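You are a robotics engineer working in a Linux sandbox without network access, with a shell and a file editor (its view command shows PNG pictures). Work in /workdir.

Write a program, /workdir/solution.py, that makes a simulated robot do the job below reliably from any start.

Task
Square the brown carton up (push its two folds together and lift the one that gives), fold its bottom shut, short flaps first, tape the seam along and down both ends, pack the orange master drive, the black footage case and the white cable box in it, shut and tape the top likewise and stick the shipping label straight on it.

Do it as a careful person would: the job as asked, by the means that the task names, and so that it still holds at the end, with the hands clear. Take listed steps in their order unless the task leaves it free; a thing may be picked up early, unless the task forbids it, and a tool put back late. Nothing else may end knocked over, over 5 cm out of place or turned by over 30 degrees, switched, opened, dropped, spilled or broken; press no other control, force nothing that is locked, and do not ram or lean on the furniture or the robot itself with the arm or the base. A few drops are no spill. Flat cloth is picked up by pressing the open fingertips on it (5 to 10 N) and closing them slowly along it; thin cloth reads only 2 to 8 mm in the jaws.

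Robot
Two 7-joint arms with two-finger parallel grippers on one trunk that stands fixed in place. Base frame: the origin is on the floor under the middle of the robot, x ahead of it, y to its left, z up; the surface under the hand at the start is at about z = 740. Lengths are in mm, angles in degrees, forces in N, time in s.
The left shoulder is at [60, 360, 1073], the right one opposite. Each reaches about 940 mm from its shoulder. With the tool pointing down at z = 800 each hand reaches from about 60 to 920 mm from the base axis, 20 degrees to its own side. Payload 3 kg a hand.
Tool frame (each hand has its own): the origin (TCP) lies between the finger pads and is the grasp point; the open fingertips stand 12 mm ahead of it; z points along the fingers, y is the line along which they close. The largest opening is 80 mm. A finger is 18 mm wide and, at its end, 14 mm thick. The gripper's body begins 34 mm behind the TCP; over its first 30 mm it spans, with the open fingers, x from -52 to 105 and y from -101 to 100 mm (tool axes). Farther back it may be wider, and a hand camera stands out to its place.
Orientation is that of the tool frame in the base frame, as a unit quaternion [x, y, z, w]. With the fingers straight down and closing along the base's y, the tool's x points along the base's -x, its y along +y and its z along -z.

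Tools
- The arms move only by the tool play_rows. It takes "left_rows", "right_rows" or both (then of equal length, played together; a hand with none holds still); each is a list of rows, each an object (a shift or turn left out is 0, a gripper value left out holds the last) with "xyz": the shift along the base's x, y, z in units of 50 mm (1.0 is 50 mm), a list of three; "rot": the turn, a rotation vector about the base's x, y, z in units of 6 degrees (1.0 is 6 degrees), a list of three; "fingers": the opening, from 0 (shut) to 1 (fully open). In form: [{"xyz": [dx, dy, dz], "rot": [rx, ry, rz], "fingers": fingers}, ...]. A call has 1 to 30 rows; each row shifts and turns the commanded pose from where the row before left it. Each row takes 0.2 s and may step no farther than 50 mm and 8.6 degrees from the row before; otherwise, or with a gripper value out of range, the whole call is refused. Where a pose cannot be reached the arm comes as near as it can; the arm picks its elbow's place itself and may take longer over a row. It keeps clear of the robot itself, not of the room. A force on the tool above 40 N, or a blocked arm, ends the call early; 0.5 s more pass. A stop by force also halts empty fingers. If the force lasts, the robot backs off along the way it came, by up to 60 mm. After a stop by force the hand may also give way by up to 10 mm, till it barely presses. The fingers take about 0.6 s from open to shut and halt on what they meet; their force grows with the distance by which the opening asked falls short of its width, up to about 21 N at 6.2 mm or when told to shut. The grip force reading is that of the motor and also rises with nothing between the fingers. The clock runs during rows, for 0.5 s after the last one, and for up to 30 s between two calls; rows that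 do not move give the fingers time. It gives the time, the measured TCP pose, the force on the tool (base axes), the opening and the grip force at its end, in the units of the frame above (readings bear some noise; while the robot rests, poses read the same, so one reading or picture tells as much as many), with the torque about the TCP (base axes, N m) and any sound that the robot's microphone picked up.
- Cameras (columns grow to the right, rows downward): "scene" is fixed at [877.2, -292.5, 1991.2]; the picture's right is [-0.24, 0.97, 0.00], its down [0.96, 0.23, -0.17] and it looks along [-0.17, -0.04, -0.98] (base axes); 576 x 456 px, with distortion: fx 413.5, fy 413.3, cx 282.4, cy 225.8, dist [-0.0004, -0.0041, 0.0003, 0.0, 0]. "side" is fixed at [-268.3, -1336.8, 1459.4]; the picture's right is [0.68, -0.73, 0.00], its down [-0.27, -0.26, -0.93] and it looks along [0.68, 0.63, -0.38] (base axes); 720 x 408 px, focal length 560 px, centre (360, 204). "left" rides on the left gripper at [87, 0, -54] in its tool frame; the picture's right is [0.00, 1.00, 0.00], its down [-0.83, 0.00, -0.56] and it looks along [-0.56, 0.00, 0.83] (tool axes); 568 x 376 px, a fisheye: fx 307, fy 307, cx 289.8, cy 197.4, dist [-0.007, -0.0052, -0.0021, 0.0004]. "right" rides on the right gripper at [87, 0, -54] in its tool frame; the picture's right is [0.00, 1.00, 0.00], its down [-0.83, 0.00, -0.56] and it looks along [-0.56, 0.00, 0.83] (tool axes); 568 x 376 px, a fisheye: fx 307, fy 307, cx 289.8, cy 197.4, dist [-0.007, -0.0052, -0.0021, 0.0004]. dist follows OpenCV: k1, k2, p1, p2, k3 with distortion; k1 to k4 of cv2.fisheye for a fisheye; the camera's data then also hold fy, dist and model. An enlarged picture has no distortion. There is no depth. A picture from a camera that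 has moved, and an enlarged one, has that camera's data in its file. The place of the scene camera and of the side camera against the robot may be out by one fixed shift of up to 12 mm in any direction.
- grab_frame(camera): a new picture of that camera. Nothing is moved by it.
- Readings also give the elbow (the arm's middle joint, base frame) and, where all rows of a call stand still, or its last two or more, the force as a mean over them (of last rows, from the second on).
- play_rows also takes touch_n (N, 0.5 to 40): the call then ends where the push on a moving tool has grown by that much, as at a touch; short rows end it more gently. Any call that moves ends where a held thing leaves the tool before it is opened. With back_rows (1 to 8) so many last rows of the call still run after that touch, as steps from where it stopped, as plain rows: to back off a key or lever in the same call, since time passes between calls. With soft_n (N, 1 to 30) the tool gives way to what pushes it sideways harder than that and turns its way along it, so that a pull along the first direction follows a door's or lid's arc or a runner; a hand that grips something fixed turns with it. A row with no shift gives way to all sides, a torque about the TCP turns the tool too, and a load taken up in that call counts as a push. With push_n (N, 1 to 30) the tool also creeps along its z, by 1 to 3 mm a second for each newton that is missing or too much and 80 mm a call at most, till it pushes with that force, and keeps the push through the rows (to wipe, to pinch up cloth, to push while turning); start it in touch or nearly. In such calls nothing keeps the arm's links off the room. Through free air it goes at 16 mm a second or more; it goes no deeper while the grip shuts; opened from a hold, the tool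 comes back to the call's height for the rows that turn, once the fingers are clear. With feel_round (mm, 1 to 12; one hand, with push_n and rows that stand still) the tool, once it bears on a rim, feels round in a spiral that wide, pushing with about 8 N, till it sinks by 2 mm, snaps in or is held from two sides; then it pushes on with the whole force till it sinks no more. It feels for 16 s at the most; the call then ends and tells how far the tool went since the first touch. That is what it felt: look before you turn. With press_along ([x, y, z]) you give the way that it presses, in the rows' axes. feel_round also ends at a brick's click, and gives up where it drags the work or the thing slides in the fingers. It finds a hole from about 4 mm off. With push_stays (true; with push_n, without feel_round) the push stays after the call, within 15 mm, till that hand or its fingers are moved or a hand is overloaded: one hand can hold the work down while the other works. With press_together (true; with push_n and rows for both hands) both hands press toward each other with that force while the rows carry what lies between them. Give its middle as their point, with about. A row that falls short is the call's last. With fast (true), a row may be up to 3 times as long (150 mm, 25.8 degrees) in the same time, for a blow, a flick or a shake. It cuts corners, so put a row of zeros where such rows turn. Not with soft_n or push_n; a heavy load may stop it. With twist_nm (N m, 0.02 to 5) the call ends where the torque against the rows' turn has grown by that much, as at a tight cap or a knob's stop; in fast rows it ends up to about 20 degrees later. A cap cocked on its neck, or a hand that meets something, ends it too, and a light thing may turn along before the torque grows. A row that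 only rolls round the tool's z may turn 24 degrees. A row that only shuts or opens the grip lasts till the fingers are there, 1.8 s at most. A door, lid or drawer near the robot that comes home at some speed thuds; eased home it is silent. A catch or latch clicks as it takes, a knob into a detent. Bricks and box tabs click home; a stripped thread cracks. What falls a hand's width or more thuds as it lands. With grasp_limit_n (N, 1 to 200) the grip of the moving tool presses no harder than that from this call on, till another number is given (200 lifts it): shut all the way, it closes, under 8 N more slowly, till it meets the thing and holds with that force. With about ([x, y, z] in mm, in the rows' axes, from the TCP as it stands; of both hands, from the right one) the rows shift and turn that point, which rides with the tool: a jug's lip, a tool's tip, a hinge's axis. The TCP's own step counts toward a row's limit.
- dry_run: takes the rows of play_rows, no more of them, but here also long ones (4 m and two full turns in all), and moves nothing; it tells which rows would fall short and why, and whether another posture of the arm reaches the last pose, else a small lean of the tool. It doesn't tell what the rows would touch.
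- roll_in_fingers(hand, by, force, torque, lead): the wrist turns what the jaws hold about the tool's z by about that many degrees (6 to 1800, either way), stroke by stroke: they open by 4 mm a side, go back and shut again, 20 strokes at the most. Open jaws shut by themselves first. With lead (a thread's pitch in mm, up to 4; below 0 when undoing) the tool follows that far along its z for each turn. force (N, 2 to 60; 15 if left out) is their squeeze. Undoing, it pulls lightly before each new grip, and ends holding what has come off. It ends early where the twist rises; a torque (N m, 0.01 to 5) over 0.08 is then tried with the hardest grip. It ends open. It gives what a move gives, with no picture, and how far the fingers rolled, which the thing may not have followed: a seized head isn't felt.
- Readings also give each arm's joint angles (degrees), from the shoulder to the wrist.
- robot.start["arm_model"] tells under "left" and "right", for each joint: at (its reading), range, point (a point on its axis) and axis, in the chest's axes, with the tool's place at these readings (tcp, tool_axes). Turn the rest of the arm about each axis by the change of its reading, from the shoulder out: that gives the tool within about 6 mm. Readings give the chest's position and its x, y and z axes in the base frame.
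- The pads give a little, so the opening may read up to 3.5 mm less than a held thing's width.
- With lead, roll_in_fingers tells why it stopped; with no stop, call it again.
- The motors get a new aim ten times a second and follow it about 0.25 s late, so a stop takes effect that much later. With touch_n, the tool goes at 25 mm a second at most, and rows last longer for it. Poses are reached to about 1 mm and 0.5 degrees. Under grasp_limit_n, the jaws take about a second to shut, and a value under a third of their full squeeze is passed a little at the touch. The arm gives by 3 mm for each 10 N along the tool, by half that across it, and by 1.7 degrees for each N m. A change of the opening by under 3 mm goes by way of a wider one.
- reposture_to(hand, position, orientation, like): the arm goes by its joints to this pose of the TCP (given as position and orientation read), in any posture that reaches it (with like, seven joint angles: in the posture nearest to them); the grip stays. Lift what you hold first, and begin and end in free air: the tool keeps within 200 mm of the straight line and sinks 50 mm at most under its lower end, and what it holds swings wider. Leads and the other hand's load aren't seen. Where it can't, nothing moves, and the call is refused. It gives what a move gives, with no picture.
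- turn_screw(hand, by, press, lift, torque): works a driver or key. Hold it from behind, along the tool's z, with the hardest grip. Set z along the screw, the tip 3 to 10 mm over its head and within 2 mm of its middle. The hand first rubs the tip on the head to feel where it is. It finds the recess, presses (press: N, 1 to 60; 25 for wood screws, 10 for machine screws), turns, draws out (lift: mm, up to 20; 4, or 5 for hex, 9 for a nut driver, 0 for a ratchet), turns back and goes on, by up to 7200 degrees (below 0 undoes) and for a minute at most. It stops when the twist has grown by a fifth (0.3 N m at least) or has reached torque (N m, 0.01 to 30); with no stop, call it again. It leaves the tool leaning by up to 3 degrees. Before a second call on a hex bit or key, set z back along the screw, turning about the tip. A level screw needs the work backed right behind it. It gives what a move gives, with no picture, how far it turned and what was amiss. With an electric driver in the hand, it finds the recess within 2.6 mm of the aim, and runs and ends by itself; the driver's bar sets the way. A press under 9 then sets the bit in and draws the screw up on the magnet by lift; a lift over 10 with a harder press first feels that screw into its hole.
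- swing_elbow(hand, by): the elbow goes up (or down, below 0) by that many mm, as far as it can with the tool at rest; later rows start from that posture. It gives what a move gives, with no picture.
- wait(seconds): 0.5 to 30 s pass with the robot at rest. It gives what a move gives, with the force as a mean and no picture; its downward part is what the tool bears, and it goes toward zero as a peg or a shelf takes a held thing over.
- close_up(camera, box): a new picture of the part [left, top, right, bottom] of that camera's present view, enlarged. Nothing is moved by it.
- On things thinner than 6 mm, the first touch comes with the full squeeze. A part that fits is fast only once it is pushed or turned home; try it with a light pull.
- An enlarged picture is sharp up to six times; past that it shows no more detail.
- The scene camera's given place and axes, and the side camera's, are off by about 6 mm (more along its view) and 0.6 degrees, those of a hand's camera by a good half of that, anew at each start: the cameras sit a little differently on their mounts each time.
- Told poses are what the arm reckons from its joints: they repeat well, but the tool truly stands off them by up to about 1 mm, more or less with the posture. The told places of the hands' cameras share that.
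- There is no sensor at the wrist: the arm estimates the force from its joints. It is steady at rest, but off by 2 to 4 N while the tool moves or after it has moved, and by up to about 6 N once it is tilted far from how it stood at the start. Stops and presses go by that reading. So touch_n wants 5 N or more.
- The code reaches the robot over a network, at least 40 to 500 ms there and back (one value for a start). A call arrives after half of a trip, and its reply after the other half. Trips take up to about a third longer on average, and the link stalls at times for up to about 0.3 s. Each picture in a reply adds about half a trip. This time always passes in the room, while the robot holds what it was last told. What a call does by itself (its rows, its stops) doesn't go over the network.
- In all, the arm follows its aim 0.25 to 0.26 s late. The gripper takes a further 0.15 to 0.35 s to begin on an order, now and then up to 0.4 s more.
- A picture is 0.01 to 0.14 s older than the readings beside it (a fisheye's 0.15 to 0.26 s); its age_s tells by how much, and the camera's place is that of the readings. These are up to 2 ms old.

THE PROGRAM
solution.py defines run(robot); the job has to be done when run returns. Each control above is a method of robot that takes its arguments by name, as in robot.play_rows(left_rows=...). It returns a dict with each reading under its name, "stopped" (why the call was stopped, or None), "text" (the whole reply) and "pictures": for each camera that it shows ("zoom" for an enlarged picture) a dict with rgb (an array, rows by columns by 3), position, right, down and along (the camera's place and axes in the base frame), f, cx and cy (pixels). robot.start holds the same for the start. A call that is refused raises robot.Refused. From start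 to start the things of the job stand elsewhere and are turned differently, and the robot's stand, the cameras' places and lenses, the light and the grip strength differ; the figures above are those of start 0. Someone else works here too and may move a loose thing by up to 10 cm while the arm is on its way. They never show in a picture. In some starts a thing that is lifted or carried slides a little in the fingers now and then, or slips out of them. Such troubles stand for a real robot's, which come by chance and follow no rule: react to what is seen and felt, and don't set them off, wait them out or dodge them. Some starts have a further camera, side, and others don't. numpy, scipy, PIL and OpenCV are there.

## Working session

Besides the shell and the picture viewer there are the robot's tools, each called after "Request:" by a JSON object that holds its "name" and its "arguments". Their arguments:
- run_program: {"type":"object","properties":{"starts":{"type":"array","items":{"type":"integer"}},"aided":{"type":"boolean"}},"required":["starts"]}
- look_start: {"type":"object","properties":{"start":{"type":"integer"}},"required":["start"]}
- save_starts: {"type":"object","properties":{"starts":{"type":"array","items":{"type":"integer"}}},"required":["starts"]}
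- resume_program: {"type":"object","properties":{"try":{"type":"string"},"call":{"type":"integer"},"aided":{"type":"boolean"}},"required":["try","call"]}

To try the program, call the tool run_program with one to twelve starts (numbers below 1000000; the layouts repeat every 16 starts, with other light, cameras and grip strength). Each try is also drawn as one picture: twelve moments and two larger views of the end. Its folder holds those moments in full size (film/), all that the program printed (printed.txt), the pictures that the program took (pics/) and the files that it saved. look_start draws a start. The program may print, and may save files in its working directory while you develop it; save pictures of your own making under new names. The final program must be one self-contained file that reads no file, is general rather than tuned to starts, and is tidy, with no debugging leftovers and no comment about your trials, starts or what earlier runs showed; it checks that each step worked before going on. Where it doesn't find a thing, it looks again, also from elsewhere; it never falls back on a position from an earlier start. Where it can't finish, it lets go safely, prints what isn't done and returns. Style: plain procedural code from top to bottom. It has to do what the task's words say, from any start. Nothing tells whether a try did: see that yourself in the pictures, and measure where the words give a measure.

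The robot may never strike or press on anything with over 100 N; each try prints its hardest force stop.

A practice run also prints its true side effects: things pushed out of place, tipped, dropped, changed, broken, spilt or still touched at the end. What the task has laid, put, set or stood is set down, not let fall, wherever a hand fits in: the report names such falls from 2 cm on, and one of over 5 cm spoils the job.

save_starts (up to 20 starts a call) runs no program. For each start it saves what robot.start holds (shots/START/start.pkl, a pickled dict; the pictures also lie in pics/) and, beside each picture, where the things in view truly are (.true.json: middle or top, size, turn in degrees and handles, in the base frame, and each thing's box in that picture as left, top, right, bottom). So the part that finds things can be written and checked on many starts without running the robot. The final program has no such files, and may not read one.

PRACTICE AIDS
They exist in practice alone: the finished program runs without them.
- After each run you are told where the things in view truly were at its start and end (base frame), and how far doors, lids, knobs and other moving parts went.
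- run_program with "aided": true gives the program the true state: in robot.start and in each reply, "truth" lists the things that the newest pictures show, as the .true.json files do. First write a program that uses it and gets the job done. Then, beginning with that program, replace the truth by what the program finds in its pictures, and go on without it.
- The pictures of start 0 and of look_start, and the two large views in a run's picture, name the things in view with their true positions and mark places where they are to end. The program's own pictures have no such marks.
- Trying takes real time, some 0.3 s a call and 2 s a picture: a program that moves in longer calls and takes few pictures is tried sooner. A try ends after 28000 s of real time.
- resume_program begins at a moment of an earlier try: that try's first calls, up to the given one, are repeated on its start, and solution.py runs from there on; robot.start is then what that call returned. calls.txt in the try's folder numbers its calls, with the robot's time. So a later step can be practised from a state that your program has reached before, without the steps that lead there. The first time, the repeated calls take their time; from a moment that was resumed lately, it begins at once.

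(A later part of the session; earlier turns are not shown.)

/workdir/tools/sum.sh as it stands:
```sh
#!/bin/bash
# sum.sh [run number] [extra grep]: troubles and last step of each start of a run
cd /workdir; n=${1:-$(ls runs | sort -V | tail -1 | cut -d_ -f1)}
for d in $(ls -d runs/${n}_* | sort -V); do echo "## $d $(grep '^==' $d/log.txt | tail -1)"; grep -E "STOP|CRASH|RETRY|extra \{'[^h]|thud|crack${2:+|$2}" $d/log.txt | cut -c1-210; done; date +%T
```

Request:
{"name": "run_program", "arguments": {"starts": [23,25,27,29,33,42,31,48,50,52], "aided": true}}

```text
start 23: the program ran to its end; ended at 984 s after 466 calls; force stops 0; side effects: none; picture: runs/047_start23/film.png
truly, at the start (base frame, mm): brown carton middle [530.0, -235.0, 746.0], turned -90.0 degrees; orange master drive middle [450.0, -50.0, 755.0], turned -88.0 degrees; brown carton inside top [485.0, -235.0, 832.0], turned -90.0 degrees; black footage case middle [477.0, 217.0, 752.0], turned -116.0 degrees; white cable box middle [441.0, 42.0, 760.0], turned -112.0 degrees; shipping label middle [635.0, -10.0, 819.0], turned -90.0 degrees; brown carton front bottom flap middle [436.0, -235.0, 746.0], turned to 0.0 degrees (shut 90.0, open 0.0); brown carton left bottom flap middle [440.0, -200.0, 753.0], turned to 0.0 degrees (shut 90.0, open 0.0); brown carton left wall middle [530.0, -200.0, 753.0], turned to 2.0 degrees (shut 90.0, open 0.0); brown carton back bottom flap middle [436.0, -405.0, 756.0], turned to 0.0 degrees (shut 90.0, open 0.0); green packing mat middle [545.0, -320.0, 742.0], turned -90.0 degrees; brown carton back wall middle [530.0, -405.0, 756.0], turned to 178.0 degrees (shut 90.0, open 0.0); brown carton right bottom flap middle [440.0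, -440.0, 749.0], turned to -0.0 degrees (shut 90.0, open 0.0); label feeder middle [661.0, -10.0, 781.0], turned -90.0 degrees; brown carton left top flap middle [620.0, -200.0, 753.0], turned to 0.0 degrees (shut 90.0, open 0.0); brown carton front top flap middle [624.0, -235.0, 746.0], turned to 0.0 degrees (shut 90.0, open 0.0)
truly, at the end (base frame, mm): brown carton middle [547.0, -387.0, 796.0], turned -158.0 degrees; orange master drive middle [516.0, -321.0, 758.0], turned -158.0 degrees; brown carton inside top [514.0, -307.0, 752.0], turned -158.0 degrees; black footage case middle [515.0, -319.0, 781.0], turned -157.0 degrees; white cable box middle [514.0, -318.0, 809.0], turned -158.0 degrees; shipping label middle [495.0, -267.0, 849.0], turned -68.0 degrees
truly, parts that move: brown carton front bottom flap turns from 90 (shut) to 0 (open) degrees: 0 at the start, -0.3 to 90.3 on the way, 90 at the end; brown carton left bottom flap turns from 90 (shut) to 0 (open) degrees: 0 at the start, 0 to 164.9 on the way, 89.7 at the end; brown carton left wall turns from 90 (shut) to 0 (open) degrees: 2 at the start, 2 to 133.7 on the way, 87.8 at the end; brown carton back bottom flap turns from 90 (shut) to 0 (open) degrees: 0 at the start, -1.2 to 90.3 on the way, 90 at the end; brown carton back wall turns from 90 (shut) to 0 (open) degrees: 178 at the start, 46.3 to 178 on the way, 92.2 at the end; brown carton right bottom flap turns from 90 (shut) to 0 (open) degrees: -0 at the start, -0 to 165 on the way, 89.7 at the end; brown carton left top flap turns from 90 (shut) to 0 (open) degrees: 0 at the start, 0 to 164 on the way, 90.1 at the end; brown carton front top flap turns from 90 (shut) to 0 (open) degrees: 0 at the start, -0.3 to 90.3 on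 the way, 90.1 at the end

start 25: the program ran to its end; ended at 1551 s after 646 calls; force stops 0; side effects: none; picture: runs/047_start25/film.png
truly, at the start (base frame, mm): brown carton middle [610.0, -265.0, 746.0], turned -51.0 degrees; orange master drive middle [420.0, -108.0, 755.0], turned 125.0 degrees; brown carton inside top [575.0, -293.0, 832.0], turned -51.0 degrees; black footage case middle [624.0, 120.0, 756.0], turned 117.0 degrees; white cable box middle [403.0, 155.0, 760.0], turned -160.0 degrees; shipping label middle [635.0, -10.0, 819.0], turned -90.0 degrees; brown carton front bottom flap middle [537.0, -325.0, 746.0], turned to 0.0 degrees (shut 90.0, open 0.0); brown carton left bottom flap middle [518.0, -295.0, 753.0], turned to 0.0 degrees (shut 90.0, open 0.0); green packing mat middle [545.0, -320.0, 742.0], turned -90.0 degrees; brown carton left wall middle [588.0, -238.0, 753.0], turned to 2.0 degrees (shut 90.0, open 0.0); brown carton back bottom flap middle [645.0, -456.0, 756.0], turned to 0.0 degrees (shut 90.0, open 0.0); brown carton back wall middle [718.0, -397.0, 756.0], turned to 178.0 degrees (shut 90.0, open 0.0); brown carton right bottom flap middle [670.0, -481.0, 749.0], turned to -0.0 degrees (shut 90.0, open 0.0); brown carton left top flap middle [657.0, -181.0, 753.0], turned to 0.0 degrees (shut 90.0, open 0.0); brown carton front top flap middle [683.0, -206.0, 746.0], turned to 0.0 degrees (shut 90.0, open 0.0); brown carton back top flap middle [790.0, -337.0, 756.0], turned to 0.0 degrees (shut 90.0, open 0.0)
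truly, at the end (base frame, mm): brown carton middle [543.0, -389.0, 796.0], turned -158.0 degrees; brown carton inside top [511.0, -308.0, 752.0], turned -158.0 degrees; white cable box middle [516.0, -318.0, 809.0], turned -158.0 degrees; shipping label middle [635.0, -10.0, 819.0], turned -90.0 degrees
truly, parts that move: brown carton front bottom flap turns from 90 (shut) to 0 (open) degrees: 0 at the start, -0.4 to 90.4 on the way, 90 at the end; brown carton left bottom flap turns from 90 (shut) to 0 (open) degrees: 0 at the start, 0 to 162.4 on the way, 89.7 at the end; brown carton left wall turns from 90 (shut) to 0 (open) degrees: 2 at the start, 2 to 132.5 on the way, 87.8 at the end; brown carton back bottom flap turns from 90 (shut) to 0 (open) degrees: 0 at the start, 0 to 90.4 on the way, 90 at the end; brown carton back wall turns from 90 (shut) to 0 (open) degrees: 178 at the start, 47.5 to 178 on the way, 92.2 at the end; brown carton right bottom flap turns from 90 (shut) to 0 (open) degrees: -0 at the start, -0 to 164.1 on the way, 90.3 at the end; brown carton left top flap turns from 90 (shut) to 0 (open) degrees: 0 at the start, 0 to 163.1 on the way, 93.5 at the end; brown carton front top flap turns from 90 (shut) to 0 (open) degrees: 0 at the start, -0.4 to 90.4 on the way, 90.3 at the end
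Could not tape the top: stopped in row 8 (right hand): the held thing left the tool; the commanded pose is now the measured one
Could not tape the top: the tape does not run along the seam and down both ends
Could not tape the top: the tape does not run along the seam and down both ends
Could not tape the top: stopped in row 2 (right hand): the held thing left the tool; the commanded pose is now the measured one
Not done: tape the top; stick the label on

start 27: the program ran to its end; ended at 786 s after 347 calls; force stops 0; side effects: none; picture: runs/047_start27/film.png
truly, at the start (base frame, mm): brown carton middle [530.0, -219.0, 746.0], turned -90.0 degrees; orange master drive middle [420.0, 216.0, 751.0], turned -93.0 degrees; brown carton inside top [486.0, -219.0, 832.0], turned -90.0 degrees; black footage case middle [410.0, 25.0, 756.0], turned 140.0 degrees; white cable box middle [531.0, 87.0, 760.0], turned 120.0 degrees; shipping label middle [636.0, 5.0, 819.0], turned -90.0 degrees; label feeder middle [662.0, 5.0, 781.0], turned -90.0 degrees; brown carton back bottom flap middle [436.0, -389.0, 756.0], turned to 0.0 degrees (shut 90.0, open 0.0); brown carton front bottom flap middle [437.0, -219.0, 746.0], turned to 0.0 degrees (shut 90.0, open 0.0); brown carton right bottom flap middle [440.0, -424.0, 749.0], turned to -0.0 degrees (shut 90.0, open 0.0); brown carton left bottom flap middle [441.0, -184.0, 753.0], turned to 0.0 degrees (shut 90.0, open 0.0); brown carton back wall middle [530.0, -389.0, 756.0], turned to 178.0 degrees (shut 90.0, open 0.0); green packing mat middle [545.0, -304.0, 742.0], turned -90.0 degrees; brown carton left wall middle [531.0, -184.0, 753.0], turned to 2.0 degrees (shut 90.0, open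 0.0); brown carton right wall middle [530.0, -424.0, 749.0], turned to 2.0 degrees (shut 90.0, open 0.0); brown carton back top flap middle [624.0, -390.0, 756.0], turned to 0.0 degrees (shut 90.0, open 0.0)
truly, at the end (base frame, mm): brown carton middle [608.0, -344.0, 880.0], turned 15.0 degrees; orange master drive middle [420.0, 216.0, 751.0], turned -93.0 degrees; brown carton inside top [586.0, -260.0, 925.0], turned 15.0 degrees; black footage case middle [411.0, 25.0, 756.0], turned 140.0 degrees; white cable box middle [531.0, 87.0, 760.0], turned 120.0 degrees; shipping label middle [636.0, 5.0, 819.0], turned -90.0 degrees
truly, parts that move: brown carton back bottom flap turns from 90 (shut) to 0 (open) degrees: 0 at the start, 0 to 90.4 on the way, 90.2 at the end; brown carton front bottom flap turns from 90 (shut) to 0 (open) degrees: 0 at the start, -0.2 to 90.4 on the way, 90.3 at the end; brown carton right bottom flap turns from 90 (shut) to 0 (open) degrees: -0 at the start, -0 to 162.4 on the way, 93.1 at the end; brown carton left bottom flap turns from 90 (shut) to 0 (open) degrees: 0 at the start, 0 to 162.1 on the way, 92.2 at the end; brown carton back wall turns from 90 (shut) to 0 (open) degrees: 178 at the start, 46.2 to 178 on the way, 92.2 at the end; brown carton left wall turns from 90 (shut) to 0 (open) degrees: 2 at the start, 2 to 133.8 on the way, 87.8 at the end; brown carton right wall turns from 90 (shut) to 0 (open) degrees: 2 at the start, 2 to 133.8 on the way, 87.8 at the end; brown carton back top flap turns from 90 (shut) to 0 (open) degrees: 0 at the start, 0 to 2.9 on the way, 1.3 at the end
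Could not tape the bottom: stopped in row 8 (right hand): the held thing left the tool; the commanded pose is now the measured one
Could not tape the bottom: the tape does not run along the seam and down both ends
Could not tape the bottom: the tape does not run along the seam and down both ends
Could not tape the bottom: stopped in row 1 (right hand): the held thing left the tool; the commanded pose is now the measured one
Not done: tape the bottom; turn the carton over; pack the orange master drive; pack the black footage case; pack the white cable box; fold the top shut; tape the top; stick the label on

start 29: the program ran to its end; ended at 1736 s after 715 calls; force stops 0; side effects: none; picture: runs/047_start29/film.png
truly, at the start (base frame, mm): brown carton middle [507.0, -236.0, 746.0], turned -9.0 degrees; orange master drive middle [400.0, 0.0, 755.0], turned -88.0 degrees; brown carton inside top [500.0, -280.0, 832.0], turned -9.0 degrees; black footage case middle [496.0, 297.0, 752.0], turned -4.0 degrees; white cable box middle [540.0, 184.0, 760.0], turned -118.0 degrees; shipping label middle [585.0, 40.0, 819.0], turned -90.0 degrees; brown carton left wall middle [472.0, -230.0, 753.0], turned to 2.0 degrees (shut 90.0, open 0.0); brown carton left top flap middle [486.0, -142.0, 753.0], turned to 0.0 degrees (shut 90.0, open 0.0); label feeder middle [611.0, 40.0, 781.0], turned -90.0 degrees; green packing mat middle [495.0, -270.0, 742.0], turned -90.0 degrees; brown carton left bottom flap middle [458.0, -319.0, 753.0], turned to 0.0 degrees (shut 90.0, open 0.0); brown carton front top flap middle [521.0, -143.0, 746.0], turned to 0.0 degrees (shut 90.0, open 0.0); brown carton front bottom flap middle [492.0, -329.0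, 746.0], turned to 0.0 degrees (shut 90.0, open 0.0); brown carton back wall middle [674.0, -262.0, 756.0], turned to 178.0 degrees (shut 90.0, open 0.0); brown carton back top flap middle [689.0, -169.0, 756.0], turned to 0.0 degrees (shut 90.0, open 0.0); brown carton back bottom flap middle [660.0, -355.0, 756.0], turned to 0.0 degrees (shut 90.0, open 0.0)
truly, at the end (base frame, mm): brown carton middle [498.0, -412.0, 796.0], turned -158.0 degrees; orange master drive middle [469.0, -343.0, 758.0], turned -158.0 degrees; brown carton inside top [465.0, -332.0, 752.0], turned -158.0 degrees; white cable box middle [469.0, -344.0, 809.0], turned -158.0 degrees; shipping label middle [488.0, -275.0, 849.0], turned -68.0 degrees
truly, parts that move: brown carton left wall turns from 90 (shut) to 0 (open) degrees: 2 at the start, 2 to 132.6 on the way, 87.8 at the end; brown carton left top flap turns from 90 (shut) to 0 (open) degrees: 0 at the start, 0 to 162.4 on the way, 91.3 at the end; brown carton left bottom flap turns from 90 (shut) to 0 (open) degrees: 0 at the start, 0 to 162.5 on the way, 89.7 at the end; brown carton front top flap turns from 90 (shut) to 0 (open) degrees: 0 at the start, -0.5 to 90.4 on the way, 90.1 at the end; brown carton front bottom flap turns from 90 (shut) to 0 (open) degrees: 0 at the start, -0.4 to 90.3 on the way, 90 at the end; brown carton back wall turns from 90 (shut) to 0 (open) degrees: 178 at the start, 47.4 to 178 on the way, 92.2 at the end; brown carton back top flap turns from 90 (shut) to 0 (open) degrees: 0 at the start, -0.2 to 90.3 on the way, 90.1 at the end; brown carton back bottom flap turns from 90 (shut) to 0 (open) degrees: 0 at the start, 0 to 90.3 on the way, 90 at the end
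Could not tape the bottom: the tape does not run along the seam and down both ends
Could not tape the bottom: the tape does not run along the seam and down both ends
Could not tape the top: the tape does not run along the seam and down both ends

start 33: the program ran to its end; ended at 1187 s after 552 calls; force stops 1, the hardest at 40 N; side effects: none; picture: runs/047_start33/film.png
truly, at the start (base frame, mm): brown carton middle [495.0, -250.0, 746.0], turned -14.0 degrees; orange master drive middle [476.0, -9.0, 755.0], turned -83.0 degrees; brown carton inside top [485.0, -293.0, 832.0], turned -14.0 degrees; black footage case middle [528.0, 154.0, 756.0], turned -98.0 degrees; white cable box middle [438.0, 287.0, 756.0], turned 83.0 degrees; shipping label middle [585.0, 40.0, 819.0], turned -90.0 degrees; brown carton left wall middle [461.0, -242.0, 753.0], turned to 2.0 degrees (shut 90.0, open 0.0); brown carton left bottom flap middle [440.0, -329.0, 753.0], turned to 0.0 degrees (shut 90.0, open 0.0); brown carton front bottom flap middle [473.0, -341.0, 746.0], turned to 0.0 degrees (shut 90.0, open 0.0); green packing mat middle [495.0, -270.0, 742.0], turned -90.0 degrees; brown carton left top flap middle [483.0, -154.0, 753.0], turned to 0.0 degrees (shut 90.0, open 0.0); brown carton front top flap middle [518.0, -159.0, 746.0], turned to 0.0 degrees (shut 90.0, open 0.0); label feeder middle [611.0, 40.0, 781.0], turned -90.0 degrees; brown carton back wall middle [660.0, -291.0, 756.0], turned to 178.0 degrees (shut 90.0, open 0.0); brown carton back bottom flap middle [638.0, -382.0, 756.0], turned to 0.0 degrees (shut 90.0, open 0.0); brown carton back top flap middle [683.0, -200.0, 756.0], turned to 0.0 degrees (shut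 90.0, open 0.0)
truly, at the end (base frame, mm): brown carton middle [496.0, -415.0, 796.0], turned -158.0 degrees; shipping label middle [486.0, -280.0, 849.0], turned -68.0 degrees
truly, parts that move: brown carton left wall turns from 90 (shut) to 0 (open) degrees: 2 at the start, 2 to 133.7 on the way, 87.8 at the end; brown carton left bottom flap turns from 90 (shut) to 0 (open) degrees: 0 at the start, 0 to 162.4 on the way, 89.7 at the end; brown carton front bottom flap turns from 90 (shut) to 0 (open) degrees: 0 at the start, -0.1 to 90.3 on the way, 90 at the end; brown carton left top flap turns from 90 (shut) to 0 (open) degrees: 0 at the start, 0 to 161.8 on the way, 90.5 at the end; brown carton front top flap turns from 90 (shut) to 0 (open) degrees: 0 at the start, -0.4 to 90.3 on the way, 90.1 at the end; brown carton back wall turns from 90 (shut) to 0 (open) degrees: 178 at the start, 46.3 to 178 on the way, 92.2 at the end; brown carton back bottom flap turns from 90 (shut) to 0 (open) degrees: 0 at the start, 0 to 90.3 on the way, 90 at the end; brown carton back top flap turns from 90 (shut) to 0 (open) degrees: 0 at the start, 0 to 90.3 on the way, 90.1 at the end
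Could not stick the label on: the left hand was stopped
Could not stick the label on: stopped in row 17 (right hand): the force on the tool passed its limit at 40 N (the readings are from after the stop); the commanded pose is now the measured one
Could not stick the label on: the label is not to be seen
Could not stick the label on: the label is not to be seen
Not done: stick the label on

start 42: the program ran to its end; ended at 1466 s after 630 calls; force stops 0; side effects: none; picture: runs/047_start42/film.png
truly, at the start (base frame, mm): brown carton middle [573.0, -72.0, 746.0], turned -90.0 degrees; orange master drive middle [648.0, 309.0, 755.0], turned -77.0 degrees; brown carton inside top [529.0, -72.0, 832.0], turned -90.0 degrees; black footage case middle [522.0, 104.0, 756.0], turned -113.0 degrees; white cable box middle [448.0, 305.0, 760.0], turned -24.0 degrees; shipping label middle [680.0, 152.0, 819.0], turned -90.0 degrees; brown carton front top flap middle [667.0, -73.0, 746.0], turned to 0.0 degrees (shut 90.0, open 0.0); green packing mat middle [588.0, -157.0, 742.0], turned -90.0 degrees; brown carton left top flap middle [663.0, -37.0, 753.0], turned to 0.0 degrees (shut 90.0, open 0.0); brown carton back top flap middle [666.0, -242.0, 756.0], turned to 0.0 degrees (shut 90.0, open 0.0); brown carton left wall middle [573.0, -37.0, 753.0], turned to 2.0 degrees (shut 90.0, open 0.0); label feeder middle [706.0, 152.0, 781.0], turned -90.0 degrees; brown carton back wall middle [572.0, -242.0, 756.0], turned to 178.0 degrees (shut 90.0, open 0.0); brown carton front bottom flap middle [479.0, -71.0, 746.0], turned to 0.0 degrees (shut 90.0, open 0.0); brown carton left bottom flap middle [483.0, -36.0, 753.0], turned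 to 0.0 degrees (shut 90.0, open 0.0); brown carton back bottom flap middle [478.0, -241.0, 756.0], turned to 0.0 degrees (shut 90.0, open 0.0)
truly, at the end (base frame, mm): brown carton middle [590.0, -368.0, 796.0], turned -157.0 degrees; orange master drive middle [557.0, -303.0, 758.0], turned -155.0 degrees; brown carton inside top [555.0, -288.0, 752.0], turned -157.0 degrees; white cable box middle [556.0, -299.0, 809.0], turned 23.0 degrees; shipping label middle [536.0, -251.0, 849.0], turned -67.0 degrees
truly, parts that move: brown carton front top flap turns from 90 (shut) to 0 (open) degrees: 0 at the start, -0.6 to 90.4 on the way, 90.1 at the end; brown carton left top flap turns from 90 (shut) to 0 (open) degrees: 0 at the start, 0 to 163.9 on the way, 91.5 at the end; brown carton back top flap turns from 90 (shut) to 0 (open) degrees: 0 at the start, 0 to 90.3 on the way, 90.1 at the end; brown carton left wall turns from 90 (shut) to 0 (open) degrees: 2 at the start, 2 to 132.5 on the way, 87.7 at the end; brown carton back wall turns from 90 (shut) to 0 (open) degrees: 178 at the start, 47.5 to 178 on the way, 92.3 at the end; brown carton front bottom flap turns from 90 (shut) to 0 (open) degrees: 0 at the start, -0.4 to 90.3 on the way, 90 at the end; brown carton left bottom flap turns from 90 (shut) to 0 (open) degrees: 0 at the start, 0 to 163.3 on the way, 89.7 at the end; brown carton back bottom flap turns from 90 (shut) to 0 (open) degrees: 0 at the start, 0 to 90.4 on the way, 90 at the end
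Could not tape the top: the tape does not run along the seam and down both ends
Could not tape the top: the tape does not run along the seam and down both ends

start 31: the program ran to its end; ended at 521 s after 228 calls; force stops 0; side effects: none; picture: runs/047_start31/film.png
truly, at the start (base frame, mm): brown carton middle [580.0, -135.0, 746.0], turned -90.0 degrees; orange master drive middle [473.0, 257.0, 755.0], turned 100.0 degrees; brown carton inside top [535.0, -135.0, 832.0], turned -90.0 degrees; black footage case middle [466.0, 38.0, 756.0], turned -88.0 degrees; white cable box middle [635.0, 266.0, 760.0], turned -126.0 degrees; shipping label middle [685.0, 90.0, 819.0], turned -90.0 degrees; brown carton back wall middle [580.0, -305.0, 756.0], turned to 178.0 degrees (shut 90.0, open 0.0); green packing mat middle [595.0, -220.0, 742.0], turned -90.0 degrees; brown carton back bottom flap middle [486.0, -305.0, 756.0], turned to 0.0 degrees (shut 90.0, open 0.0); brown carton right wall middle [580.0, -340.0, 749.0], turned to 2.0 degrees (shut 90.0, open 0.0); brown carton back top flap middle [674.0, -305.0, 756.0], turned to 0.0 degrees (shut 90.0, open 0.0); brown carton right bottom flap middle [490.0, -340.0, 749.0], turned to -0.0 degrees (shut 90.0, open 0.0); brown carton left wall middle [580.0, -100.0, 753.0], turned to 2.0 degrees (shut 90.0, open 0.0); brown carton front bottom flap middle [486.0, -135.0, 746.0], turned to 0.0 degrees (shut 90.0, open 0.0); brown carton left bottom flap middle [490.0, -100.0, 753.0], turned to 0.0 degrees (shut 90.0, open 0.0); brown carton front top flap middle [674.0, -135.0, 746.0], turned to 0.0 degrees (shut 90.0, open 0.0)
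truly, at the end (base frame, mm): brown carton middle [612.0, -352.0, 880.0], turned 16.0 degrees; orange master drive middle [473.0, 257.0, 755.0], turned 100.0 degrees; brown carton inside top [588.0, -269.0, 925.0], turned 16.0 degrees; black footage case middle [466.0, 38.0, 756.0], turned -88.0 degrees; white cable box middle [635.0, 267.0, 760.0], turned -126.0 degrees; shipping label middle [685.0, 90.0, 819.0], turned -90.0 degrees
truly, parts that move: brown carton back wall turns from 90 (shut) to 0 (open) degrees: 178 at the start, 47.5 to 178 on the way, 92.2 at the end; brown carton back bottom flap turns from 90 (shut) to 0 (open) degrees: 0 at the start, 0 to 90.3 on the way, 90.1 at the end; brown carton right wall turns from 90 (shut) to 0 (open) degrees: 2 at the start, 2 to 132.5 on the way, 87.8 at the end; brown carton back top flap turns from 90 (shut) to 0 (open) degrees: 0 at the start, 0 to 2.5 on the way, 1.7 at the end; brown carton right bottom flap turns from 90 (shut) to 0 (open) degrees: -0 at the start, -0 to 165.4 on the way, 90.9 at the end; brown carton left wall turns from 90 (shut) to 0 (open) degrees: 2 at the start, 2 to 132.5 on the way, 87.8 at the end; brown carton front bottom flap turns from 90 (shut) to 0 (open) degrees: 0 at the start, -0.2 to 90.3 on the way, 90.2 at the end; brown carton left bottom flap turns from 90 (shut) to 0 (open) degrees: 0 at the start, 0 to 163.1 on the way, 90.5 at the end
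Could not tape the bottom: stopped in row 3 (right hand): the held thing left the tool; the commanded pose is now the measured one
Could not tape the bottom: right hand out of reach, approached as far as the arm can
Could not tape the bottom: right hand out of reach, approached as far as the arm can
Could not tape the bottom: right hand out of reach, approached as far as the arm can
Not done: tape the bottom; turn the carton over; pack the orange master drive; pack the black footage case; pack the white cable box; fold the top shut; tape the top; stick the label on

start 48: the program ran to its end; ended at 875 s after 399 calls; force stops 4, the hardest at 43 N; side effects: none; picture: runs/047_start48/film.png
truly, at the start (base frame, mm): brown carton middle [622.0, -117.0, 746.0], turned -90.0 degrees; orange master drive middle [541.0, 68.0, 755.0], turned -88.0 degrees; brown carton inside top [577.0, -117.0, 832.0], turned -90.0 degrees; black footage case middle [659.0, 233.0, 756.0], turned -94.0 degrees; white cable box middle [515.0, 262.0, 760.0], turned 151.0 degrees; shipping label middle [726.0, 108.0, 819.0], turned -90.0 degrees; label feeder middle [752.0, 108.0, 781.0], turned -90.0 degrees; brown carton front bottom flap middle [528.0, -117.0, 746.0], turned to 0.0 degrees (shut 90.0, open 0.0); brown carton left bottom flap middle [532.0, -82.0, 753.0], turned to 0.0 degrees (shut 90.0, open 0.0); brown carton back bottom flap middle [528.0, -287.0, 756.0], turned to 0.0 degrees (shut 90.0, open 0.0); brown carton left wall middle [622.0, -82.0, 753.0], turned to 2.0 degrees (shut 90.0, open 0.0); green packing mat middle [637.0, -202.0, 742.0], turned -90.0 degrees; brown carton back wall middle [622.0, -287.0, 756.0], turned to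 178.0 degrees (shut 90.0, open 0.0); brown carton right bottom flap middle [532.0, -322.0, 749.0], turned to -0.0 degrees (shut 90.0, open 0.0); brown carton right wall middle [622.0, -322.0, 749.0], turned to 2.0 degrees (shut 90.0, open 0.0); brown carton left top flap middle [711.0, -82.0, 753.0], turned to 0.0 degrees (shut 90.0, open 0.0)
truly, at the end (base frame, mm): brown carton middle [611.0, -248.0, 796.0], turned -147.0 degrees; orange master drive middle [569.0, -189.0, 758.0], turned -147.0 degrees; brown carton inside top [564.0, -176.0, 752.0], turned -147.0 degrees; black footage case middle [569.0, -186.0, 781.0], turned -147.0 degrees; white cable box middle [515.0, 262.0, 760.0], turned 151.0 degrees; shipping label middle [726.0, 108.0, 819.0], turned -90.0 degrees
truly, parts that move: brown carton front bottom flap turns from 90 (shut) to 0 (open) degrees: 0 at the start, -0.2 to 90.3 on the way, 90 at the end; brown carton left bottom flap turns from 90 (shut) to 0 (open) degrees: 0 at the start, 0 to 161.4 on the way, 89.7 at the end; brown carton back bottom flap turns from 90 (shut) to 0 (open) degrees: 0 at the start, 0 to 90.3 on the way, 90 at the end; brown carton left wall turns from 90 (shut) to 0 (open) degrees: 2 at the start, 2 to 133.9 on the way, 87.8 at the end; brown carton back wall turns from 90 (shut) to 0 (open) degrees: 178 at the start, 46.1 to 178 on the way, 92.2 at the end; brown carton right bottom flap turns from 90 (shut) to 0 (open) degrees: -0 at the start, -0 to 162.5 on the way, 89.8 at the end; brown carton right wall turns from 90 (shut) to 0 (open) degrees: 2 at the start, 2 to 133.9 on the way, 87.8 at the end; brown carton left top flap turns from 90 (shut) to 0 (open) degrees: 0 at the start, 0 to 3.9 on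 the way, 1.3 at the end
Could not tape the bottom: the tape does not run along the seam and down both ends
Could not pack the white cable box: stopped in row 30 (left hand): the force on the tool passed its limit at 40 N (the readings are from after the stop); the commanded pose is now the measured one
Could not pack the white cable box: stopped in row 30 (left hand): the force on the tool passed its limit at 40 N (the readings are from after the stop); the commanded pose is now the measured one
Could not pack the white cable box: stopped in row 30 (left hand): the force on the tool passed its limit at 40 N (the readings are from after the stop); the commanded pose is now the measured one
Could not pack the white cable box: stopped in row 2 (left hand): the force on the tool passed its limit at 43 N (the readings are from after the stop); the commanded pose is now the measured one
Not done: pack the white cable box; fold the top shut; tape the top; stick the label on

start 50: the program ran to its end; ended at 1076 s after 448 calls; force stops 0; side effects: none; picture: runs/047_start50/film.png
truly, at the start (base frame, mm): brown carton middle [580.0, -185.0, 746.0], turned -90.0 degrees; orange master drive middle [479.0, 10.0, 755.0], turned -115.0 degrees; brown carton inside top [535.0, -185.0, 832.0], turned -90.0 degrees; black footage case middle [448.0, 135.0, 756.0], turned 100.0 degrees; white cable box middle [568.0, 217.0, 759.0], turned 79.0 degrees; shipping label middle [685.0, 40.0, 819.0], turned -90.0 degrees; brown carton back bottom flap middle [486.0, -355.0, 756.0], turned to 0.0 degrees (shut 90.0, open 0.0); brown carton back wall middle [580.0, -355.0, 756.0], turned to 178.0 degrees (shut 90.0, open 0.0); label feeder middle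 [711.0, 40.0, 781.0], turned -90.0 degrees; brown carton right bottom flap middle [490.0, -390.0, 749.0], turned to -0.0 degrees (shut 90.0, open 0.0); green packing mat middle [595.0, -270.0, 742.0], turned -90.0 degrees; brown carton right wall middle [580.0, -390.0, 749.0], turned to 2.0 degrees (shut 90.0, open 0.0); brown carton front bottom flap middle [486.0, -185.0, 746.0], turned to 0.0 degrees (shut 90.0, open 0.0); brown carton left bottom flap middle [490.0, -150.0, 753.0], turned to 0.0 degrees (shut 90.0, open 0.0); brown carton left wall middle [580.0, -150.0, 753.0], turned to 2.0 degrees (shut 90.0, open 0.0); brown carton back top flap middle [674.0, -355.0, 756.0], turned to 0.0 degrees (shut 90.0, open 0.0)
truly, at the end (base frame, mm): brown carton middle [595.0, -365.0, 796.0], turned -159.0 degrees; orange master drive middle [567.0, -296.0, 758.0], turned -160.0 degrees; brown carton inside top [563.0, -284.0, 752.0], turned -159.0 degrees; black footage case middle [563.0, -290.0, 781.0], turned 20.0 degrees; white cable box middle [566.0, -296.0, 809.0], turned 20.0 degrees; shipping label middle [544.0, -246.0, 849.0], turned -69.0 degrees
truly, parts that move: brown carton back bottom flap turns from 90 (shut) to 0 (open) degrees: 0 at the start, 0 to 90.4 on the way, 90 at the end; brown carton back wall turns from 90 (shut) to 0 (open) degrees: 178 at the start, 47.6 to 178 on the way, 92.2 at the end; brown carton right bottom flap turns from 90 (shut) to 0 (open) degrees: -0 at the start, -0 to 162.7 on the way, 90 at the end; brown carton right wall turns from 90 (shut) to 0 (open) degrees: 2 at the start, 2 to 132.4 on the way, 87.8 at the end; brown carton front bottom flap turns from 90 (shut) to 0 (open) degrees: 0 at the start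, -0.2 to 90.4 on the way, 90 at the end; brown carton left bottom flap turns from 90 (shut) to 0 (open) degrees: 0 at the start, 0 to 162.2 on the way, 90.2 at the end; brown carton left wall turns from 90 (shut) to 0 (open) degrees: 2 at the start, 2 to 132.4 on the way, 87.8 at the end; brown carton back top flap turns from 90 (shut) to 0 (open) degrees: 0 at the start, 0 to 90.3 on the way, 90.1 at the end

start 52: the program ran to its end; ended at 984 s after 451 calls; force stops 0; side effects: none; picture: runs/047_start52/film.png
truly, at the start (base frame, mm): brown carton middle [656.0, -181.0, 746.0], turned -90.0 degrees; orange master drive middle [583.0, 24.0, 755.0], turned 96.0 degrees; brown carton inside top [611.0, -181.0, 832.0], turned -90.0 degrees; black footage case middle [567.0, 122.0, 756.0], turned -46.0 degrees; white cable box middle [644.0, 314.0, 758.0], turned 171.0 degrees; shipping label middle [785.0, 90.0, 819.0], turned -90.0 degrees; brown carton left bottom flap middle [566.0, -146.0, 753.0], turned to 0.0 degrees (shut 90.0, open 0.0); brown carton front bottom flap middle [562.0, -181.0, 746.0], turned to 0.0 degrees (shut 90.0, open 0.0); brown carton left wall middle [656.0, -146.0, 753.0], turned to 2.0 degrees (shut 90.0, open 0.0); brown carton back bottom flap middle [562.0, -351.0, 756.0], turned to 0.0 degrees (shut 90.0, open 0.0); green packing mat middle [695.0, -220.0, 742.0], turned -90.0 degrees; brown carton right bottom flap middle [566.0, -386.0, 749.0], turned to -0.0 degrees (shut 90.0, open 0.0); brown carton back wall middle [656.0, -351.0, 756.0], turned to 178.0 degrees (shut 90.0, open 0.0); brown carton left top flap middle [746.0, -146.0, 753.0], turned to 0.0 degrees (shut 90.0, open 0.0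); brown carton front top flap middle [750.0, -181.0, 746.0], turned to 0.0 degrees (shut 90.0, open 0.0); brown carton right wall middle [656.0, -386.0, 749.0], turned to 2.0 degrees (shut 90.0, open 0.0)
truly, at the end (base frame, mm): brown carton middle [629.0, -346.0, 796.0], turned -169.0 degrees; orange master drive middle [613.0, -275.0, 758.0], turned 11.0 degrees; brown carton inside top [613.0, -260.0, 752.0], turned -169.0 degrees; black footage case middle [611.0, -272.0, 781.0], turned 10.0 degrees; white cable box middle [611.0, -274.0, 809.0], turned -170.0 degrees; shipping label middle [603.0, -215.0, 849.0], turned -80.0 degrees
truly, parts that move: brown carton left bottom flap turns from 90 (shut) to 0 (open) degrees: 0 at the start, 0 to 162.6 on the way, 89.7 at the end; brown carton front bottom flap turns from 90 (shut) to 0 (open) degrees: 0 at the start, -0.1 to 90.4 on the way, 90 at the end; brown carton left wall turns from 90 (shut) to 0 (open) degrees: 2 at the start, 2 to 132.2 on the way, 87.8 at the end; brown carton back bottom flap turns from 90 (shut) to 0 (open) degrees: 0 at the start, 0 to 90.3 on the way, 90 at the end; brown carton right bottom flap turns from 90 (shut) to 0 (open) degrees: -0 at the start, -0 to 163 on the way, 89.7 at the end; brown carton back wall turns from 90 (shut) to 0 (open) degrees: 178 at the start, 47.8 to 178 on the way, 92.2 at the end; brown carton left top flap turns from 90 (shut) to 0 (open) degrees: 0 at the start, 0 to 162.1 on the way, 92.9 at the end; brown carton front top flap turns from 90 (shut) to 0 (open) degrees: 0 at the start, -0.6 to 90.4 on the way, 90.2 at the end
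```

```bash
cd /workdir; tools/sum.sh 047 "tape end|heard|rips" | sed -E 's/; the commanded pose[^<]*//' | cut -c1-170
```

```text
## runs/047_start23 == 11 stick the label on [call 420] t=891.9 real=1172
heard rrrrrrrrrrrrr
   [145] extra {'heard': 'snap'}
rips 0 snaps 1
   tape end -1 0.37 along 0.62
   tape end 1 0.20
   [326] STOP stopped in row 1 (right hand): the held thing left the tool
heard rrrrrrrrrrrrrrr
   [393] extra {'heard': 'snap'}
rips 0 snaps 1
   tape end -1 0.47 along 0.66
   tape end 1 0.53
## runs/047_start25 == 10 tape the top [call 419] t=1017.2 real=1198
heard rrrrrrrrrrrr
   [202] extra {'heard': 'snap'}
rips 0 snaps 1
   tape end -1 0.41 along 0.61
   tape end 1 0.19
   [433] STOP stopped in row 8 (right hand): the held thing left the tool
RETRY [433] Unfinished('stopped in row 8 (right hand): the held thing left the tool< move:168 < go:174 < take_gun:1128 < run_tape:1152 < tape_seam:1235
   [485] extra {'heard': 'snap, rip'}
heard rrrrrrrrsnaprrr
   [489] extra {'heard': 'snap'}
rips 0 snaps 1
   tape end -1 0.44 along -0.01
   tape end 1 0.49
RETRY [516] Unfinished('the tape does not run along the seam and down both ends') require:113 < tape_seam:1237 < succeeds:1540
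   tape end -1 0.44 along -0.01
   tape end 1 0.49
   [568] extra {'heard': 'snap, rip'}
heard rrrrrrrrsnaprrr
   [572] extra {'heard': 'snap'}
rips 0 snaps 1
   tape end -1 0.47 along -0.01
   tape end 1 0.49
RETRY [599] Unfinished('the tape does not run along the seam and down both ends') require:113 < tape_seam:1237 < succeeds:1540
   tape end -1 0.48 along -0.01
   tape end 1 0.51
   [637] extra {'heard': 'thud'}
   [638] STOP stopped in row 2 (right hand): the held thing left the tool
RETRY [638] Unfinished('stopped in row 2 (right hand): the held thing left the tool< move:168 < go:174 < roller:1144 < run_tape:1154 < tape_seam:1235 <
## runs/047_start27 == 4 tape the bottom [call 113] t=261.8 real=285
   [127] STOP stopped in row 8 (right hand): the held thing left the tool
RETRY [127] Unfinished('stopped in row 8 (right hand): the held thing left the tool< move:168 < go:174 < take_gun:1128 < run_tape:1152 < tape_seam:1235
   [164] extra {'heard': 'snap, rip'}
heard rrrrrrrsnaprr
   [168] extra {'heard': 'snap'}
rips 0 snaps 1
   tape end -1 0.37 along -0.01
   tape end 1 0.20
RETRY [195] Unfinished('the tape does not run along the seam and down both ends') require:113 < tape_seam:1237 < succeeds:1540
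   tape end -1 0.36 along -0.01
   tape end 1 0.20
   [247] extra {'heard': 'snap, rip'}
heard rrrrrrsnaprr
   [251] extra {'heard': 'snap'}
rips 0 snaps 1
   tape end -1 0.35 along -0.01
   tape end 1 0.20
RETRY [278] Unfinished('the tape does not run along the seam and down both ends') require:113 < tape_seam:1237 < succeeds:1540
   tape end -1 0.36 along -0.01
   tape end 1 0.19
   [328] extra {'heard': 'snap, rip'}
heard rrrrrsnaprrrr
   [334] extra {'heard': 'snap'}
rips 0 snaps 1
   [338] extra {'heard': 'thud'}
   [339] STOP stopped in row 1 (right hand): the held thing left the tool
RETRY [339] Unfinished('stopped in row 1 (right hand): the held thing left the tool< move:168 < go:174 < put_back:236 < run_tape:1198 < tape_seam:1235 
## runs/047_start29 == 11 stick the label on [call 669] t=1631.0 real=2008
   [115] STOP stopped in row 1 (left hand): the held thing left the tool
   [176] extra {'heard': 'snap'}
heard rrrrrrsnaprrr
   [182] extra {'heard': 'snap'}
rips 0 snaps 1
   tape end -1 0.35 along -0.01
   tape end 1 0.23
RETRY [209] Unfinished('the tape does not run along the seam and down both ends') require:113 < tape_seam:1237 < succeeds:1540
   tape end -1 0.35 along -0.01
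   tape end 1 0.23
   [259] extra {'heard': 'snap, rip'}
heard rrrrrsnaprrrrr
   [265] extra {'heard': 'snap'}
rips 0 snaps 1
   tape end -1 0.33 along -0.01
   tape end 1 0.23
RETRY [292] Unfinished('the tape does not run along the seam and down both ends') require:113 < tape_seam:1237 < succeeds:1540
   tape end -1 0.34 along -0.01
   tape end 1 0.24
heard rrrrrrrrrrr
   [348] extra {'heard': 'snap'}
rips 0 snaps 1
   tape end -1 0.32 along 0.59
   tape end 1 0.25
   [427] extra {'the left forearm leant on something, up to 11 N': ''}
   [428] extra {'the left forearm leant on something, up to 10 N': ''}
   [429] extra {'the left forearm leant on something, up to 7 N': ''}
   [492] STOP stopped in row 1 (left hand): the held thing left the tool
   [557] extra {'heard': 'snap'}
heard rrrrrrsnaprrr
   [563] extra {'heard': 'snap'}
rips 0 snaps 1
   tape end -1 0.44 along -0.01
   tape end 1 0.59
RETRY [590] Unfinished('the tape does not run along the seam and down both ends') require:113 < tape_seam:1237 < succeeds:1540
   tape end -1 0.44 along -0.02
   tape end 1 0.56
heard rrrrrrrrrrrr
   [646] extra {'heard': 'snap'}
rips 0 snaps 1
   tape end -1 0.43 along 0.31
   tape end 1 0.59
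## runs/047_start31 == 4 tape the bottom [call 112] t=245.0 real=284
   [73] STOP stopped in row 1 (right hand): the held thing left the tool
   [140] extra {'heard': 'snap'}
heard rrrrrrrsnaprrr
   [145] extra {'heard': 'snap'}
rips 0 snaps 1
   [148] STOP stopped in row 3 (right hand): the held thing left the tool
RETRY [148] Unfinished('stopped in row 3 (right hand): the held thing left the tool< move:168 < go:174 < shift:178 < run_tape:1197 < tape_seam:1235 < s
   [167] extra {'right hand out of reach, approached as far as the arm can': 'row 10 (row 10: joint 1 at its end (1 is at the shoulder); short by 12.0 mm and 4.0 degrees)
RETRY [167] Unfinished('right hand out of reach, approached as far as the arm can') require:113 < move:168 < go:174 < fetch_gun:1065 < ready_gun:1105 < tape_seam:1226 < s
   [169] extra {'right hand out of reach, approached as far as the arm can': 'row 1 (row 1: joint 1 at its end (1 is at the shoulder); short by 8.0 mm and 0.0 degrees)'}
   [191] extra {'right hand out of reach, approached as far as the arm can': 'row 10 (row 10: joint 1 at its end (1 is at the shoulder); short by 11.0 mm and 3.0 degrees)
RETRY [191] Unfinished('right hand out of reach, approached as far as the arm can') require:113 < move:168 < go:174 < fetch_gun:1065 < ready_gun:1105 < tape_seam:1226 < s
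   [193] extra {'right hand out of reach, approached as far as the arm can': 'row 1 (row 1: joint 1 at its end (1 is at the shoulder); short by 9.0 mm and 0.0 degrees)'}
   [215] extra {'right hand out of reach, approached as far as the arm can': 'row 10 (row 10: joint 1 at its end (1 is at the shoulder); short by 12.0 mm and 4.0 degrees)
RETRY [215] Unfinished('right hand out of reach, approached as far as the arm can') require:113 < move:168 < go:174 < fetch_gun:1065 < ready_gun:1105 < tape_seam:1226 < s
   [217] extra {'right hand out of reach, approached as far as the arm can': 'row 1 (row 1: joint 1 at its end (1 is at the shoulder); short by 9.0 mm and 0.0 degrees)'}
## runs/047_start33 == 11 stick the label on [call 446] t=988.0 real=1258
heard rrrrrrrrrrrrrr
   [181] extra {'heard': 'snap'}
rips 0 snaps 1
   tape end -1 0.31 along 0.16
   tape end 1 0.25
heard rrrrrrrrrrrr
   [419] extra {'heard': 'snap'}
rips 0 snaps 1
   tape end -1 0.43 along 0.67
   tape end 1 0.59
   [464] extra {'left hand out of reach, approached as far as the arm can': 'row 15 (row 15: the arm would meet the other arm; short by 15.0 mm and 1.0 degrees)'}
   [465] extra {'left hand out of reach, approached as far as the arm can': 'row 1 (row 1: the arm would meet the other arm; short by 18.0 mm and 1.0 degrees)'}
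   [466] extra {'left hand out of reach, approached as far as the arm can': 'row 1 (row 1: the arm would meet the other arm; short by 18.0 mm and 1.0 degrees)'}
   [467] extra {'left hand out of reach, approached as far as the arm can': 'row 1 (row 1: the arm would meet the other arm; short by 18.0 mm and 1.0 degrees)'}
RETRY [467] Unfinished('the left hand was stopped') require:113 < carry_label:1425 < lay_label:1469 < stick_label:1506 < succeeds:1540
   [471] extra {'left hand out of reach, approached as far as the arm can': 'row 1 (row 1: the arm would meet the other arm; short by 9.0 mm and 0.0 degrees)'}
   [516] STOP stopped in row 17 (right hand): the force on the tool passed its limit at 40 N (the readings are from after the stop); t
RETRY [516] Unfinished('stopped in row 17 (right hand): the force on the tool passed its limit at 40 N (the readings are from after the stop)< move:168
RETRY [530] Unfinished('the label is not to be seen') looks:463 < find_label:509 < take_label:1437 < lay_label:1462 < stick_label:1506 < succeeds:1540
RETRY [544] Unfinished('the label is not to be seen') looks:463 < find_label:509 < take_label:1437 < lay_label:1462 < stick_label:1506 < succeeds:1540
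## runs/047_start42 == 11 stick the label on [call 584] t=1363.1 real=1780
   [94] STOP stopped in row 1 (left hand): the held thing left the tool
heard rrrrrrrrrrrrrrr
   [161] extra {'heard': 'snap'}
rips 0 snaps 1
   tape end -1 0.52 along 0.64
   tape end 1 0.30
   [320] STOP stopped in row 1 (right hand): the held thing left the tool
   [387] extra {'heard': 'snap, rip'}
heard rrrrrrrrsnaprrr
   [391] extra {'heard': 'snap'}
rips 0 snaps 1
   tape end -1 0.45 along -0.00
   tape end 1 0.59
RETRY [418] Unfinished('the tape does not run along the seam and down both ends') require:113 < tape_seam:1237 < succeeds:1540
   tape end -1 0.45 along -0.01
   tape end 1 0.57
   [468] extra {'heard': 'snap'}
heard rrrrrrrsnaprrr
   [474] extra {'heard': 'snap'}
rips 0 snaps 1
   tape end -1 0.44 along -0.01
   tape end 1 0.57
RETRY [501] Unfinished('the tape does not run along the seam and down both ends') require:113 < tape_seam:1237 < succeeds:1540
   tape end -1 0.45 along -0.01
   tape end 1 0.58
   [551] extra {'heard': 'snap'}
heard rrrrrrrsnaprrr
   [557] extra {'heard': 'snap'}
rips 0 snaps 1
   tape end -1 0.43 along 0.20
   tape end 1 0.58
## runs/047_start48 == 8 pack the white cable box [call 344] t=769.4 real=1019
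   [139] extra {'heard': 'snap'}
heard rrrrrrrsnapr
   [144] extra {'heard': 'snap'}
rips 0 snaps 1
   tape end -1 0.47 along -0.01
   tape end 1 0.18
RETRY [171] Unfinished('the tape does not run along the seam and down both ends') require:113 < tape_seam:1237 < succeeds:1540
   tape end -1 0.48 along -0.01
   tape end 1 0.19
heard rrrrrrrrrrrrr
   [227] extra {'heard': 'snap'}
rips 0 snaps 1
   tape end -1 0.53 along 0.66
   tape end 1 0.17
   [351] STOP stopped in row 30 (left hand): the force on the tool passed its limit at 40 N (the readings are from after the stop); th
RETRY [351] Unfinished('stopped in row 30 (left hand): the force on the tool passed its limit at 40 N (the readings are from after the stop)< move:168 
   [364] STOP stopped in row 30 (left hand): the force on the tool passed its limit at 40 N (the readings are from after the stop); th
RETRY [364] Unfinished('stopped in row 30 (left hand): the force on the tool passed its limit at 40 N (the readings are from after the stop)< move:168 
   [377] STOP stopped in row 30 (left hand): the force on the tool passed its limit at 40 N (the readings are from after the stop); th
RETRY [377] Unfinished('stopped in row 30 (left hand): the force on the tool passed its limit at 40 N (the readings are from after the stop)< move:168 
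   [391] STOP stopped in row 2 (left hand): the force on the tool passed its limit at 43 N (the readings are from after the stop); the
RETRY [391] Unfinished('stopped in row 2 (left hand): the force on the tool passed its limit at 43 N (the readings are from after the stop)< move:168 <
## runs/047_start50 == 11 stick the label on [call 402] t=976.9 real=1204
heard rrrrrrrrrrrrr
   [149] extra {'heard': 'snap'}
rips 0 snaps 1
   tape end -1 0.52 along 0.12
   tape end 1 0.19
heard rrrrrrrrrrrrr
   [375] extra {'heard': 'snap'}
rips 0 snaps 1
   tape end -1 0.44 along 0.67
   tape end 1 0.49
## runs/047_start52 == 11 stick the label on [call 405] t=890.3 real=1197
   [72] STOP stopped in row 1 (right hand): the held thing left the tool
   [76] STOP stopped in row 1 (left hand): the held thing left the tool
heard rrrrrrrrrrrrr
   [143] extra {'heard': 'snap'}
rips 0 snaps 1
   tape end -1 0.52 along 0.62
   tape end 1 0.24
heard rrrrrrrrrrrr
   [378] extra {'heard': 'snap'}
rips 0 snaps 1
   tape end -1 0.53 along 0.63
   tape end 1 0.57
22:49:00
```

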